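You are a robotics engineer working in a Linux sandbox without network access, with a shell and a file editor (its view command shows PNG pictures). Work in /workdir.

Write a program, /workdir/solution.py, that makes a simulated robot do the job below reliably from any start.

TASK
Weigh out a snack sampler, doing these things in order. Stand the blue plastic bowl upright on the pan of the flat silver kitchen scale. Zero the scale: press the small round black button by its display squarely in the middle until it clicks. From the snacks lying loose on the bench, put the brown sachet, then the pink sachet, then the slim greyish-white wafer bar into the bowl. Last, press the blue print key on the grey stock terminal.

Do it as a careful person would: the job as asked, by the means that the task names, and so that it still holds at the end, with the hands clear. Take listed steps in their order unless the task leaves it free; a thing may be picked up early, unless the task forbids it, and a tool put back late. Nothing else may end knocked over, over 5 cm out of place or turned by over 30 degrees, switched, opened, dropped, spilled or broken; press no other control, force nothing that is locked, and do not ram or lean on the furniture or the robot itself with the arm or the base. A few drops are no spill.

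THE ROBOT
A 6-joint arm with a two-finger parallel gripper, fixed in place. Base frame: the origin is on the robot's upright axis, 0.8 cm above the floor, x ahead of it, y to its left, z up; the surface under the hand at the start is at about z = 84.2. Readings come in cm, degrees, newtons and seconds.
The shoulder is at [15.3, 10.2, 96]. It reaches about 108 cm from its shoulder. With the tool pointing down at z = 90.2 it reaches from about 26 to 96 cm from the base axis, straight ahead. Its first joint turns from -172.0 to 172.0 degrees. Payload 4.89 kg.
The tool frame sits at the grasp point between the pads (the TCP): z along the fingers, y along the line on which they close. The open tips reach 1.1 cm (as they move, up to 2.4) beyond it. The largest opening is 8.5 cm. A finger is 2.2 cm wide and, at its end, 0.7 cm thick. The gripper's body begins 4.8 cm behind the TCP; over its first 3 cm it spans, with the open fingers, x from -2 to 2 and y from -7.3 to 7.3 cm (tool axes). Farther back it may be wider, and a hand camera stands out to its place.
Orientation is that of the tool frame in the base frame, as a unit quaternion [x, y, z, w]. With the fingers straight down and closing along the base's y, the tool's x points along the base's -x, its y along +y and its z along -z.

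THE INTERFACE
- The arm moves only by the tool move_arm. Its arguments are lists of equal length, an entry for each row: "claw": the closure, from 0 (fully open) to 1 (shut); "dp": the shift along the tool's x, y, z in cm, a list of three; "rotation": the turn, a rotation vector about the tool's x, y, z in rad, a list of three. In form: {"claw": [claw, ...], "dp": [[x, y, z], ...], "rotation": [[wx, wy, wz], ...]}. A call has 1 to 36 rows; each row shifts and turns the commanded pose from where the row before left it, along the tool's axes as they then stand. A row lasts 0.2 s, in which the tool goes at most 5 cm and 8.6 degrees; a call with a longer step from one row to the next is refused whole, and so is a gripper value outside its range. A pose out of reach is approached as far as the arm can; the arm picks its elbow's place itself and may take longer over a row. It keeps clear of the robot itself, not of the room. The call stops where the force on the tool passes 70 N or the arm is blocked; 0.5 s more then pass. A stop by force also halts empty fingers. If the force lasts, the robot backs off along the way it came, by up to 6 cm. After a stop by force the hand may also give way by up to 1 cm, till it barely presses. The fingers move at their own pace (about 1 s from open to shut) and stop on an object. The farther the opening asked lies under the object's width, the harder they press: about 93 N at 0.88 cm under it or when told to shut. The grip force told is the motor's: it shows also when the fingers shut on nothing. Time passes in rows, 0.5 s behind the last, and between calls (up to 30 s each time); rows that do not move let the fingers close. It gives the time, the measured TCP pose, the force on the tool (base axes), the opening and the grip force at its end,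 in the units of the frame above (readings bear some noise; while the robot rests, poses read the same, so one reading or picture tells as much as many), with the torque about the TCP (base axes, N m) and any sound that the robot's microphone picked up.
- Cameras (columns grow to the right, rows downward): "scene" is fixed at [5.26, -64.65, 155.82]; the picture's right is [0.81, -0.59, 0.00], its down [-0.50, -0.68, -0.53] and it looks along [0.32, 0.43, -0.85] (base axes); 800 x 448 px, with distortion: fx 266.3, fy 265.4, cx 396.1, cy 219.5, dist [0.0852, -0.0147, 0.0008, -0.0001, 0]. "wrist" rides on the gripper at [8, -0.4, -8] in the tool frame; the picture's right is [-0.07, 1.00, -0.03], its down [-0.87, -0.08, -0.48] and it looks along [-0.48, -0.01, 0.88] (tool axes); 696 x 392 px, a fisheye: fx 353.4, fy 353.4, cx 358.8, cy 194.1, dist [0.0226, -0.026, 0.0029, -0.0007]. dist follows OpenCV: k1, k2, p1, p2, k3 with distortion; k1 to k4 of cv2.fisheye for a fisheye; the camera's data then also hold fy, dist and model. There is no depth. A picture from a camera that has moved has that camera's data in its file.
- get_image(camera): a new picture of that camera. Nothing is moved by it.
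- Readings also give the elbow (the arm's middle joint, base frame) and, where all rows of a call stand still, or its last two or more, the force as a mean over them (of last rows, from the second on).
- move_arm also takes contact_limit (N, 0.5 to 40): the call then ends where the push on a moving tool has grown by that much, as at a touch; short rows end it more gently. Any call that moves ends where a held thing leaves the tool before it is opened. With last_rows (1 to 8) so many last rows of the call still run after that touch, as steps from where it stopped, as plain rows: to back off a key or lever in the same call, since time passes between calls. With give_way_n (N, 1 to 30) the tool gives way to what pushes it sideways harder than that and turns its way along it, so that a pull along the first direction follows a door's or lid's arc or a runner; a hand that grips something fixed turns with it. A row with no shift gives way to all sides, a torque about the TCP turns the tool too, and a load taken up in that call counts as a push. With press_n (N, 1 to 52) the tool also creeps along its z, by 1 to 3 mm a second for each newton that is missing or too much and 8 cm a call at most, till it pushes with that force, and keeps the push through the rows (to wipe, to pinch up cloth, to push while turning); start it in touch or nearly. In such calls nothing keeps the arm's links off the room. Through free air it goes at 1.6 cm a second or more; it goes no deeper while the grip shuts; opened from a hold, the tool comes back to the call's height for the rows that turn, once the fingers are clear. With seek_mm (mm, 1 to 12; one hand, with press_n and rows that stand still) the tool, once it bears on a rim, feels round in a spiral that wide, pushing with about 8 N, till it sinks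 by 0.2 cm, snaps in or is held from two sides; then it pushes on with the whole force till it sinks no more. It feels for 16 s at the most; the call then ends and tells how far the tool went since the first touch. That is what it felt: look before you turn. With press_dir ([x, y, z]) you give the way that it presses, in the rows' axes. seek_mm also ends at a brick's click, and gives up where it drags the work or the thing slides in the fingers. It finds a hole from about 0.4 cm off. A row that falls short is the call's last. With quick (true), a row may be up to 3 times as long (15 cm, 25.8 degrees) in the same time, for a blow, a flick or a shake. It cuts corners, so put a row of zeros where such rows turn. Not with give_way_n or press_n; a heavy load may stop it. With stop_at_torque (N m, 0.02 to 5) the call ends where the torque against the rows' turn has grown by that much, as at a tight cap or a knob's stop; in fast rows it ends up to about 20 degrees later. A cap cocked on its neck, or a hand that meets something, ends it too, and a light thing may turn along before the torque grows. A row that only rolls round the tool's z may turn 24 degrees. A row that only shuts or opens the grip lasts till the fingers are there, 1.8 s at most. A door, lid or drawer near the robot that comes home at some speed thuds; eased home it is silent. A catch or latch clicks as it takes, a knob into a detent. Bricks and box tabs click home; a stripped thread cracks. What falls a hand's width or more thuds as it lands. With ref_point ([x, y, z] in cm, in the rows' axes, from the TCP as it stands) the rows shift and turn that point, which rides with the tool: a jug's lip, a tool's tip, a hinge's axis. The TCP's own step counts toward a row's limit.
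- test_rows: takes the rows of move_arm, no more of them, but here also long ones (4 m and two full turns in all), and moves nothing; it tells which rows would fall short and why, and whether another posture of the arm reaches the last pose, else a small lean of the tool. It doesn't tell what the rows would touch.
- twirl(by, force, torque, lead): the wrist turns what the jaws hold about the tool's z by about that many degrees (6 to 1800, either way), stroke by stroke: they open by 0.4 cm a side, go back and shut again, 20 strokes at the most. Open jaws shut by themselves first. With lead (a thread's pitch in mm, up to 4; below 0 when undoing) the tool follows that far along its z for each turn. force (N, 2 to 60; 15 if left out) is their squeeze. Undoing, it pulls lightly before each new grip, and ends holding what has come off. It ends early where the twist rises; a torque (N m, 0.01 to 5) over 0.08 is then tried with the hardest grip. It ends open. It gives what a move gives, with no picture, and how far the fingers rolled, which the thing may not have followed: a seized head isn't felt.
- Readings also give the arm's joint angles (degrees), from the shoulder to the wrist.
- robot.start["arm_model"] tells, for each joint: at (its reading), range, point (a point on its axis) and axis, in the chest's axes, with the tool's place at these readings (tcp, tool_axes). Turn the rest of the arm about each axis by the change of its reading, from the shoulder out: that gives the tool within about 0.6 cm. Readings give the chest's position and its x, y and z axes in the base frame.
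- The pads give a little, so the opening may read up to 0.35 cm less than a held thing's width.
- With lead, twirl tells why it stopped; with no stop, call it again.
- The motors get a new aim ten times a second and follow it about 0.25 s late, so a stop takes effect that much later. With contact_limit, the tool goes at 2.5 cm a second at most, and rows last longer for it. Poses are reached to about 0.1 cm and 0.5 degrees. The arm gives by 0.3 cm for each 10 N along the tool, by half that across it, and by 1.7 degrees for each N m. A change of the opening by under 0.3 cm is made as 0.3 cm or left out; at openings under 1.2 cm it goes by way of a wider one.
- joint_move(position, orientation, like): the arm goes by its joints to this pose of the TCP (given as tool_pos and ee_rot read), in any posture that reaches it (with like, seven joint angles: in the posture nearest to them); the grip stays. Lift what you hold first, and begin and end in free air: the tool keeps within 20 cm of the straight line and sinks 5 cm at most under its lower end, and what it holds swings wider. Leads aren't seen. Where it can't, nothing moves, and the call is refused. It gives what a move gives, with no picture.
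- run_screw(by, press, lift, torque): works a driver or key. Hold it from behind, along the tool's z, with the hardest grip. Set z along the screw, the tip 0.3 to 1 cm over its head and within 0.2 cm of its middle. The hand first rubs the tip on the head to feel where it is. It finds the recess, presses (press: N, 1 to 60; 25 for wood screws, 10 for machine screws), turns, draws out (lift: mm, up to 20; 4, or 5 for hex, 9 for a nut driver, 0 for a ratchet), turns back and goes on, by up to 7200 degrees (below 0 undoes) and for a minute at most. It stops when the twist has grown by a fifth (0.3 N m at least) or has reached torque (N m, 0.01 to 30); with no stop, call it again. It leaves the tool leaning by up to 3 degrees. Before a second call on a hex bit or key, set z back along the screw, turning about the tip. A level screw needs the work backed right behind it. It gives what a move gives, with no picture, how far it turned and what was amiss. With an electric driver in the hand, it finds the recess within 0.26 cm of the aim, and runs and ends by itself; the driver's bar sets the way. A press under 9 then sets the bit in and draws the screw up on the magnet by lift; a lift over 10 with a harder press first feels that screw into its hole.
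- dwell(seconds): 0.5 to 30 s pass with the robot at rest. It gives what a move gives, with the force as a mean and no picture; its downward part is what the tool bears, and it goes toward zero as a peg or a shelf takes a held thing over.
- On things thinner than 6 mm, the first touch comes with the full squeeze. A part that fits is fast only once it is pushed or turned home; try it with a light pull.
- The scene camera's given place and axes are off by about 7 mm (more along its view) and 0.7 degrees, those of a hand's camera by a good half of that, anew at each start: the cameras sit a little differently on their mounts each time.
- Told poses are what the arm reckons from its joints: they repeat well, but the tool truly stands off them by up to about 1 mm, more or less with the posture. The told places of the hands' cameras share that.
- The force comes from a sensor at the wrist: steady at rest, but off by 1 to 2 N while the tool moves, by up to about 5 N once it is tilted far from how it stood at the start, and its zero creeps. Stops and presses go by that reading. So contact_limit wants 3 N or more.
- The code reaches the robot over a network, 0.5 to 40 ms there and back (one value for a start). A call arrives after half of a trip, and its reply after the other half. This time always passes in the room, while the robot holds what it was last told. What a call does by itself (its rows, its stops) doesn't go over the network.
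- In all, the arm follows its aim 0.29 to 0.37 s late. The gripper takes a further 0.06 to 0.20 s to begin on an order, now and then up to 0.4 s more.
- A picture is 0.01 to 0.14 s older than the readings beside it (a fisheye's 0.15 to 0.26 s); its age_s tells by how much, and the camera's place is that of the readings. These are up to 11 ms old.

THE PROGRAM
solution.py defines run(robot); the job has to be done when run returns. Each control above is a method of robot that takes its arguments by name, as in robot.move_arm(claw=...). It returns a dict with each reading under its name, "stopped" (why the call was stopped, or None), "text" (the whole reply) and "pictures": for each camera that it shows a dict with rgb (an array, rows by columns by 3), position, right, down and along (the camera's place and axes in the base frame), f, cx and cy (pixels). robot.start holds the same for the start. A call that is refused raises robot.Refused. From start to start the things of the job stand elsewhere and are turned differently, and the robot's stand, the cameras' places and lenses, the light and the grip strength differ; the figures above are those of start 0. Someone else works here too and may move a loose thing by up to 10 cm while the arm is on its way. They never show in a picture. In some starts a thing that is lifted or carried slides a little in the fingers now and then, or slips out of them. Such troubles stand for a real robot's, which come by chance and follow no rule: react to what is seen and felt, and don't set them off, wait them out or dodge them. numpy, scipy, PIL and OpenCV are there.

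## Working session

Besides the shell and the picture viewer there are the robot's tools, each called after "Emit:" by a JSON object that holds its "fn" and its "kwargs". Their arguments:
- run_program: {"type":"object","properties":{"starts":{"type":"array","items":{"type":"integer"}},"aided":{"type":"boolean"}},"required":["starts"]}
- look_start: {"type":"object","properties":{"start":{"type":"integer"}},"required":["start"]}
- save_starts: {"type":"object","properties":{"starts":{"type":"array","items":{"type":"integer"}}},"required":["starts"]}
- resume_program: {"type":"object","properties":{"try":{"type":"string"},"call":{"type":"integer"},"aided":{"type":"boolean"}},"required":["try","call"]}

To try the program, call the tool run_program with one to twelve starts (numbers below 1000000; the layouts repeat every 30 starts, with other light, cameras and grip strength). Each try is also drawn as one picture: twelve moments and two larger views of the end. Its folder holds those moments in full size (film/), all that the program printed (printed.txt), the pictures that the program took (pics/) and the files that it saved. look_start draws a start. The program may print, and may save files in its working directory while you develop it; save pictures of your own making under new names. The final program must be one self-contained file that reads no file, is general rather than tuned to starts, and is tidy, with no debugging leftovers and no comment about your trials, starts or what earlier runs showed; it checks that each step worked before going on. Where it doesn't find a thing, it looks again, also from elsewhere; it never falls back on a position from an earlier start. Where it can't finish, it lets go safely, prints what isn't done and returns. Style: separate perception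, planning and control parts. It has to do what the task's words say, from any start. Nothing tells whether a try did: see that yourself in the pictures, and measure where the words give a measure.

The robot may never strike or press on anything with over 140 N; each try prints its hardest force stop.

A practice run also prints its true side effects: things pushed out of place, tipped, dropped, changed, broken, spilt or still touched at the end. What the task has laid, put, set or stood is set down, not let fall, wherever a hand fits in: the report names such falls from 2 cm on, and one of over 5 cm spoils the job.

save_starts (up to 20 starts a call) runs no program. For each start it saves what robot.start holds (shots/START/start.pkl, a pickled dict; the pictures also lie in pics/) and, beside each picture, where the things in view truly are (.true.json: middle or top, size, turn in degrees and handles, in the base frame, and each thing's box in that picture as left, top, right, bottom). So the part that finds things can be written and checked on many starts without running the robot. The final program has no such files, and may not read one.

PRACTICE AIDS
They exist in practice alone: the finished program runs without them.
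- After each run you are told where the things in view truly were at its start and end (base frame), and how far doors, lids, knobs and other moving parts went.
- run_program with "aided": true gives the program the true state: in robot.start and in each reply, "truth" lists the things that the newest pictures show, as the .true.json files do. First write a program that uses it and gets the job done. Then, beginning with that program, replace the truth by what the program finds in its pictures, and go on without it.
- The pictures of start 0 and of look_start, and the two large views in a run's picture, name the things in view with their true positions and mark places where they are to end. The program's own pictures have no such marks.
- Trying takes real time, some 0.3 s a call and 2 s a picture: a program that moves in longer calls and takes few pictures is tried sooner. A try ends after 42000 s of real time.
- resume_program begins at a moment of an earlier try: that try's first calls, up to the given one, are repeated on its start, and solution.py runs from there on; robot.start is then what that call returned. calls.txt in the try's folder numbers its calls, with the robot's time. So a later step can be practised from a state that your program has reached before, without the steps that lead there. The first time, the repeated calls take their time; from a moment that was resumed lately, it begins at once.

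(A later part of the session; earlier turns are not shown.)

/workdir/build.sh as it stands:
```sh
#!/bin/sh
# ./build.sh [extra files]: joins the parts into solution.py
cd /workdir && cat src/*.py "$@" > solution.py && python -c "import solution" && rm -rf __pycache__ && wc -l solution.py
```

View /workdir/view/a.png

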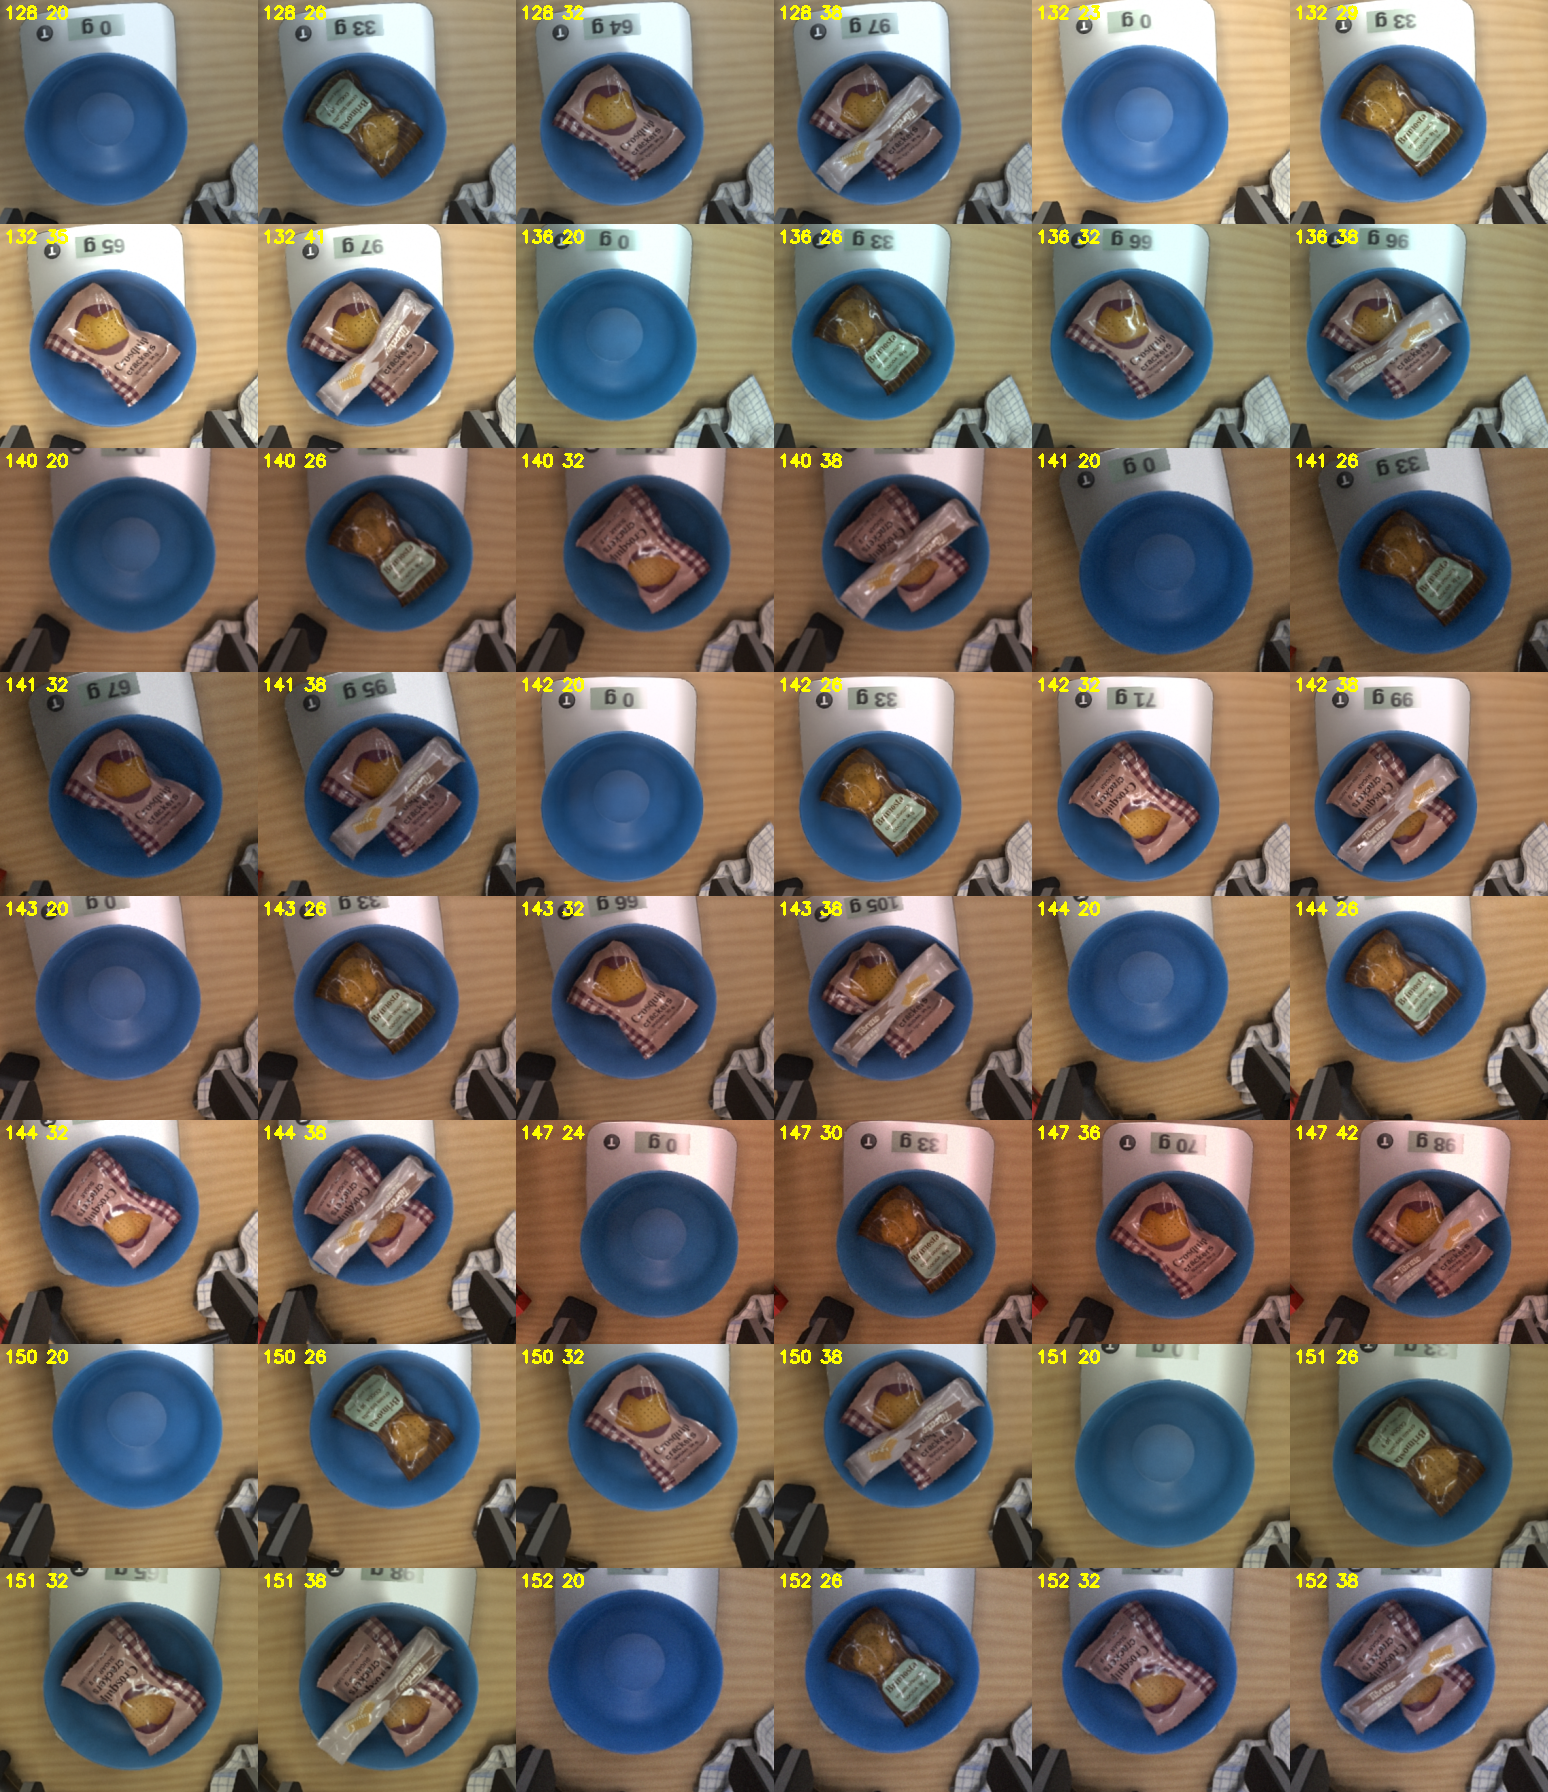

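View /workdir/runs/028_start140/film.png

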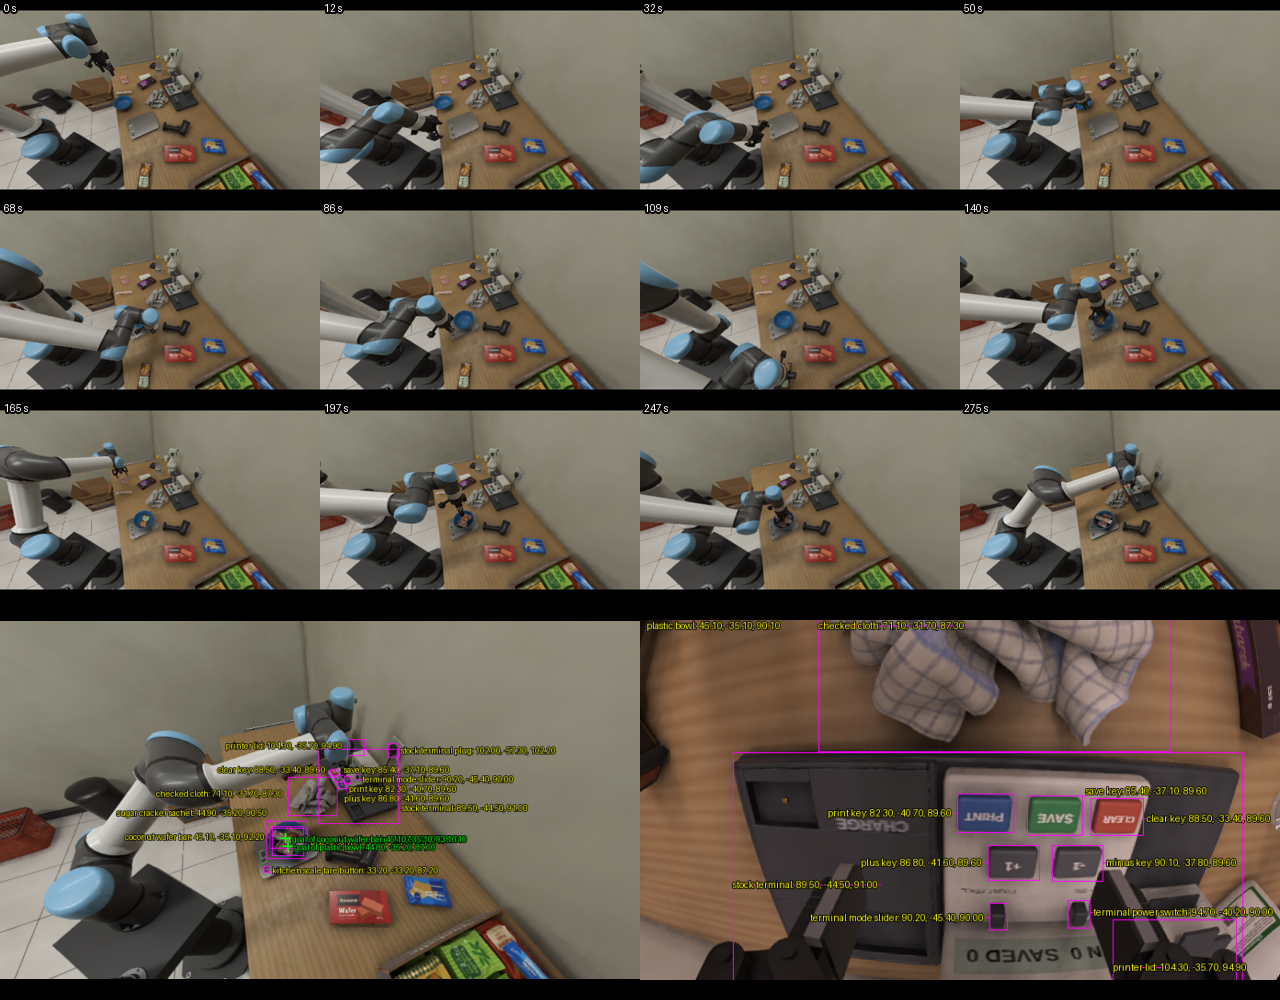

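```bash
cd /workdir && grep "push_till_click\|feel<press" runs/028_*/log.txt | sed 's/runs.028_start//; s/.log.txt//' | cut -c1-160; grep -h "slide_in_grip" runs/028_*/log.txt | sed 's/.*grip \(.\).*(\(.*\), \(.*\))/\1:\2:\3/' | tr '\n' ' '
```

```text
128:  88.3 #18  feel<press<zero_scale [ 22.34 -38.53  88.92] F [0.4, 0.4, 0.6] w 0.0 37.6   
128:  90.0 #18  push_till_click<press<zero_scale [ 22.35 -38.52  88.31] F [0.1, 0.9, 3.1] w 0.0 36.6 5  click
128: 245.7 #40  feel<press<press_print [ 69.75 -54.04  91.52] F [0.2, 0.7, 0.1] w 0.0 36.3   
128: 247.3 #40  push_till_click<press<press_print [ 69.77 -54.03  90.92] F [0.5, 0.6, 2.9] w 0.0 36.7 5  click
132:  98.3 #21  feel<press<zero_scale [ 27.03 -36.3   89.68] F [-0.3, 0.3, -0.2] w 0.0 27.9   
132:  99.9 #21  push_till_click<press<zero_scale [ 27.01 -36.27  89.03] F [0.2, 1.3, 4.0] w 0.0 23.6 5  click
132: 261.6 #43  feel<press<press_print [ 75.63 -51.    92.37] F [-0.6, 0.1, -0.3] w 0.0 22.0   
132: 263.3 #43  push_till_click<press<press_print [ 75.63 -51.    91.61] F [-1.5, 1.1, 4.8] w 0.0 24.3 5  click
136:  85.4 #18  feel<press<zero_scale [ 34.32 -35.29  90.32] F [0.0, 0.1, -0.1] w 0.0 66.4   
136:  87.0 #18  push_till_click<press<zero_scale [ 34.31 -35.28  89.59] F [-1.2, 0.4, 4.4] w 0.0 73.0 5  click
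136: 248.2 #40  feel<press<press_print [ 83.72 -43.    92.95] F [-0.1, -0.6, -0.5] w 0.0 58.9   
136: 249.8 #40  push_till_click<press<press_print [ 83.67 -43.    92.21] F [-0.4, -0.4, 4.6] w 0.0 72.7 5  click
140:  88.6 #18  feel<press<zero_scale [ 33.18 -33.27  90.2 ] F [0.1, -0.4, 0.1] w 0.0 62.9   
140:  90.3 #18  push_till_click<press<zero_scale [ 33.18 -33.28  89.59] F [0.2, -0.1, 2.8] w 0.0 76.2 5  click
140: 268.8 #40  feel<press<press_print [ 82.05 -40.59  92.87] F [0.0, 0.4, 0.8] w 0.0 67.9   
140: 270.5 #40  push_till_click<press<press_print [ 82.04 -40.61  92.16] F [0.6, 0.1, 1.1] w 0.0 76.5 5  click
141:  87.0 #18  feel<press<zero_scale [ 30.35 -40.95  89.94] F [-0.3, 0.0, 0.1] w 0.0 33.7   
141:  88.7 #18  push_till_click<press<zero_scale [ 30.34 -40.93  89.21] F [-0.3, 0.4, 4.3] w 0.0 31.8 5  click
141: 273.7 #48  feel<press<press_print [ 80.21 -47.08  92.63] F [-0.3, 0.2, 0.1] w 0.0 33.5   
141: 275.3 #48  push_till_click<press<press_print [ 80.2  -47.07  91.9 ] F [-0.1, 0.1, 3.3] w 0.0 31.7 5  click
142:  86.7 #18  feel<press<zero_scale [ 29.12 -33.38  90.73] F [0.2, 0.4, 0.0] w 0.0 49.2   
142:  88.4 #18  push_till_click<press<zero_scale [ 29.12 -33.38  89.98] F [0.5, 0.5, 2.7] w 0.0 52.1 5  click
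142: 244.4 #40  feel<press<press_print [ 78.83 -42.5   93.24] F [0.2, -0.1, 0.6] w 0.0 48.7   
142: 246.1 #40  push_till_click<press<press_print [ 78.83 -42.49  92.68] F [-0.6, 0.6, 3.4] w 0.0 51.5 5  click
143:  87.1 #18  feel<press<zero_scale [ 24.59 -35.15  88.92] F [-0.3, -0.4, 0.5] w 0.0 51.5   
143:  88.8 #18  push_till_click<press<zero_scale [ 24.6  -35.12  88.25] F [0.4, 0.7, 3.2] w 0.0 60.7 5  click
143: 273.1 #40  feel<press<press_print [ 73.03 -44.1   91.55] F [-0.4, 0.3, 0.1] w 0.0 54.8   
143: 274.8 #40  push_till_click<press<press_print [ 73.03 -44.08  90.82] F [0.1, -0.1, 2.4] w 0.0 60.8 5  click
144:  87.6 #18  feel<press<zero_scale [ 21.4  -38.95  90.7 ] F [0.5, -0.2, 0.4] w 0.0 33.0   
144:  89.3 #18  push_till_click<press<zero_scale [ 21.41 -38.95  90.04] F [-0.1, 0.6, 3.2] w 0.0 34.2 5  click
144: 254.3 #40  feel<press<press_print [ 68.62 -53.5   93.38] F [0.2, 0.1, 0.8] w 0.0 32.0   
144: 256.0 #40  push_till_click<press<press_print [ 68.64 -53.48  92.79] F [0.0, 0.0, 1.8] w 0.0 34.2 5  
144: 257.7 #40  push_till_click<press<press_print [ 68.63 -53.47  92.57] F [-1.1, 1.3, 9.9] w 0.0 33.9 10  click
147: 108.1 #22  feel<press<zero_scale [ 31.19 -33.88  89.07] F [0.2, 0.0, 0.3] w 0.0 54.8   
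147: 109.7 #22  push_till_click<press<zero_scale [ 31.2  -33.9   88.45] F [0.5, 0.4, 3.7] w 0.0 60.6 5  click
147: 271.2 #44  feel<press<press_print [ 79.36 -41.84  91.8 ] F [0.7, 0.7, 0.1] w 0.0 56.9   
147: 272.8 #44  push_till_click<press<press_print [ 79.44 -41.88  91.06] F [0.2, 0.4, 2.6] w 0.0 60.6 5  click
150:  88.5 #18  feel<press<zero_scale [ 28.85 -38.14  89.05] F [0.7, -0.3, -0.1] w 0.0 45.0   
150:  90.2 #18  push_till_click<press<zero_scale [ 28.9  -38.16  88.48] F [1.0, 0.5, 3.4] w 0.0 53.8 5  click
150: 243.8 #40  feel<press<press_print [ 77.77 -44.49  91.74] F [0.5, -0.6, 0.2] w 0.0 50.6   
150: 245.4 #40  push_till_click<press<press_print [ 77.79 -44.46  91.  ] F [0.3, 0.3, 4.7] w 0.0 53.8 5  click
151:  85.3 #18  feel<press<zero_scale [ 31.23 -33.1   89.27] F [0.2, 0.0, 0.1] w 0.0 16.7   
151:  87.0 #18  push_till_click<press<zero_scale [ 31.23 -33.12  88.67] F [0.1, 0.3, 3.1] w 0.0 12.0 5  click
151: 237.0 #40  feel<press<press_print [ 80.18 -43.56  91.85] F [0.3, 0.0, 0.1] w 0.0 17.5   
151: 238.6 #40  push_till_click<press<press_print [ 80.19 -43.54  91.37] F [-0.1, 0.2, 3.6] w 0.0 12.0 5  
151: 240.2 #40  push_till_click<press<press_print [ 80.18 -43.53  91.24] F [-1.0, 0.6, 9.7] w 0.0 12.0 10  click
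152:  85.5 #18  feel<press<zero_scale [ 24.62 -34.04  90.41] F [-0.6, 0.0, 0.0] w 0.0 61.4   
152:  87.1 #18  push_till_click<press<zero_scale [ 24.62 -34.01  89.84] F [-0.3, 0.6, 3.8] w 0.0 84.4 5  click
152: 263.9 #40  feel<press<press_print [ 71.78 -48.79  93.18] F [-0.1, 0.3, 0.4] w 0.0 75.9   
152: 265.6 #40  push_till_click<press<press_print [ 71.82 -48.79  92.4 ] F [-0.4, 0.3, 4.1] w 0.0 84.8 5  click
b:-0.000:0.903 b:-0.000:0.536 p:-0.000:0.791 p:-0.300:0.662 w:-0.000:0.973 w:0.300:0.847 b:-0.000:0.642 b:-0.300:0.407 p:-0.000:0.775 p:-0.000:0.566 w:0.300:0.895 w:0.300:0.882 b:-0.000:0.530 b:-0.000:0.338 p:-0.000:0.638 p:-0.000:0.604 w:0.300:0.842 w:-0.300:0.752 b:-0.000:0.720 b:-0.000:0.422 p:0.300:0.853 p:0.300:0.807 w:0.300:0.941 w:0.300:0.804 b:-0.000:0.582 b:-0.000:0.346 p:-0.000:0.698 p:-0.000:0.555 w:-0.000:0.952 w:-0.000:0.787 b:-0.000:0.526 b:-0.000:0.313 p:0.300:0.843 p:0.300:0.800 w:-0.000:0.887 w:0.600:0.723 b:-0.000:0.538 b:-0.000:0.356 p:-0.000:0.732 p:-0.000:0.595 w:-0.000:0.955 w:-0.000:0.754 b:-0.300:0.620 b:-0.600:0.423 p:0.300:0.869 p:-0.000:0.776 w:-0.000:0.926 w:0.300:0.777 b:-0.000:0.571 b:-0.000:0.312 p:-0.000:0.728 p:-0.000:0.563 w:-0.000:0.949 w:-0.000:0.792 b:-0.000:0.902 b:-0.000:0.723 p:-0.000:0.653 p:-0.000:0.601 w:0.300:0.834 w:-0.000:0.768 b:-0.000:0.913 b:-0.000:0.813 p:-0.000:0.834 p:0.900:0.729 w:-0.000:0.971 w:-0.000:0.898 b:-0.000:0.612 b:-0.000:0.353 p:-0.000:0.916 p:0.600:0.743 w:-0.000:0.857 w:-0.000:0.762 
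```

```bash
cd /workdir && sed -i 's/^PRESS_FORCES = .*/PRESS_FORCES = (8, 16, 26, 38, 52)/' src/g_control.py && ./build.sh && grep -n "pickle\|open(\|truth\|_log" solution.py; md5sum solution.py
```

```text
1350 solution.py
8d3e0385c1c8ca1654e964bbeb789b6b  solution.py
```

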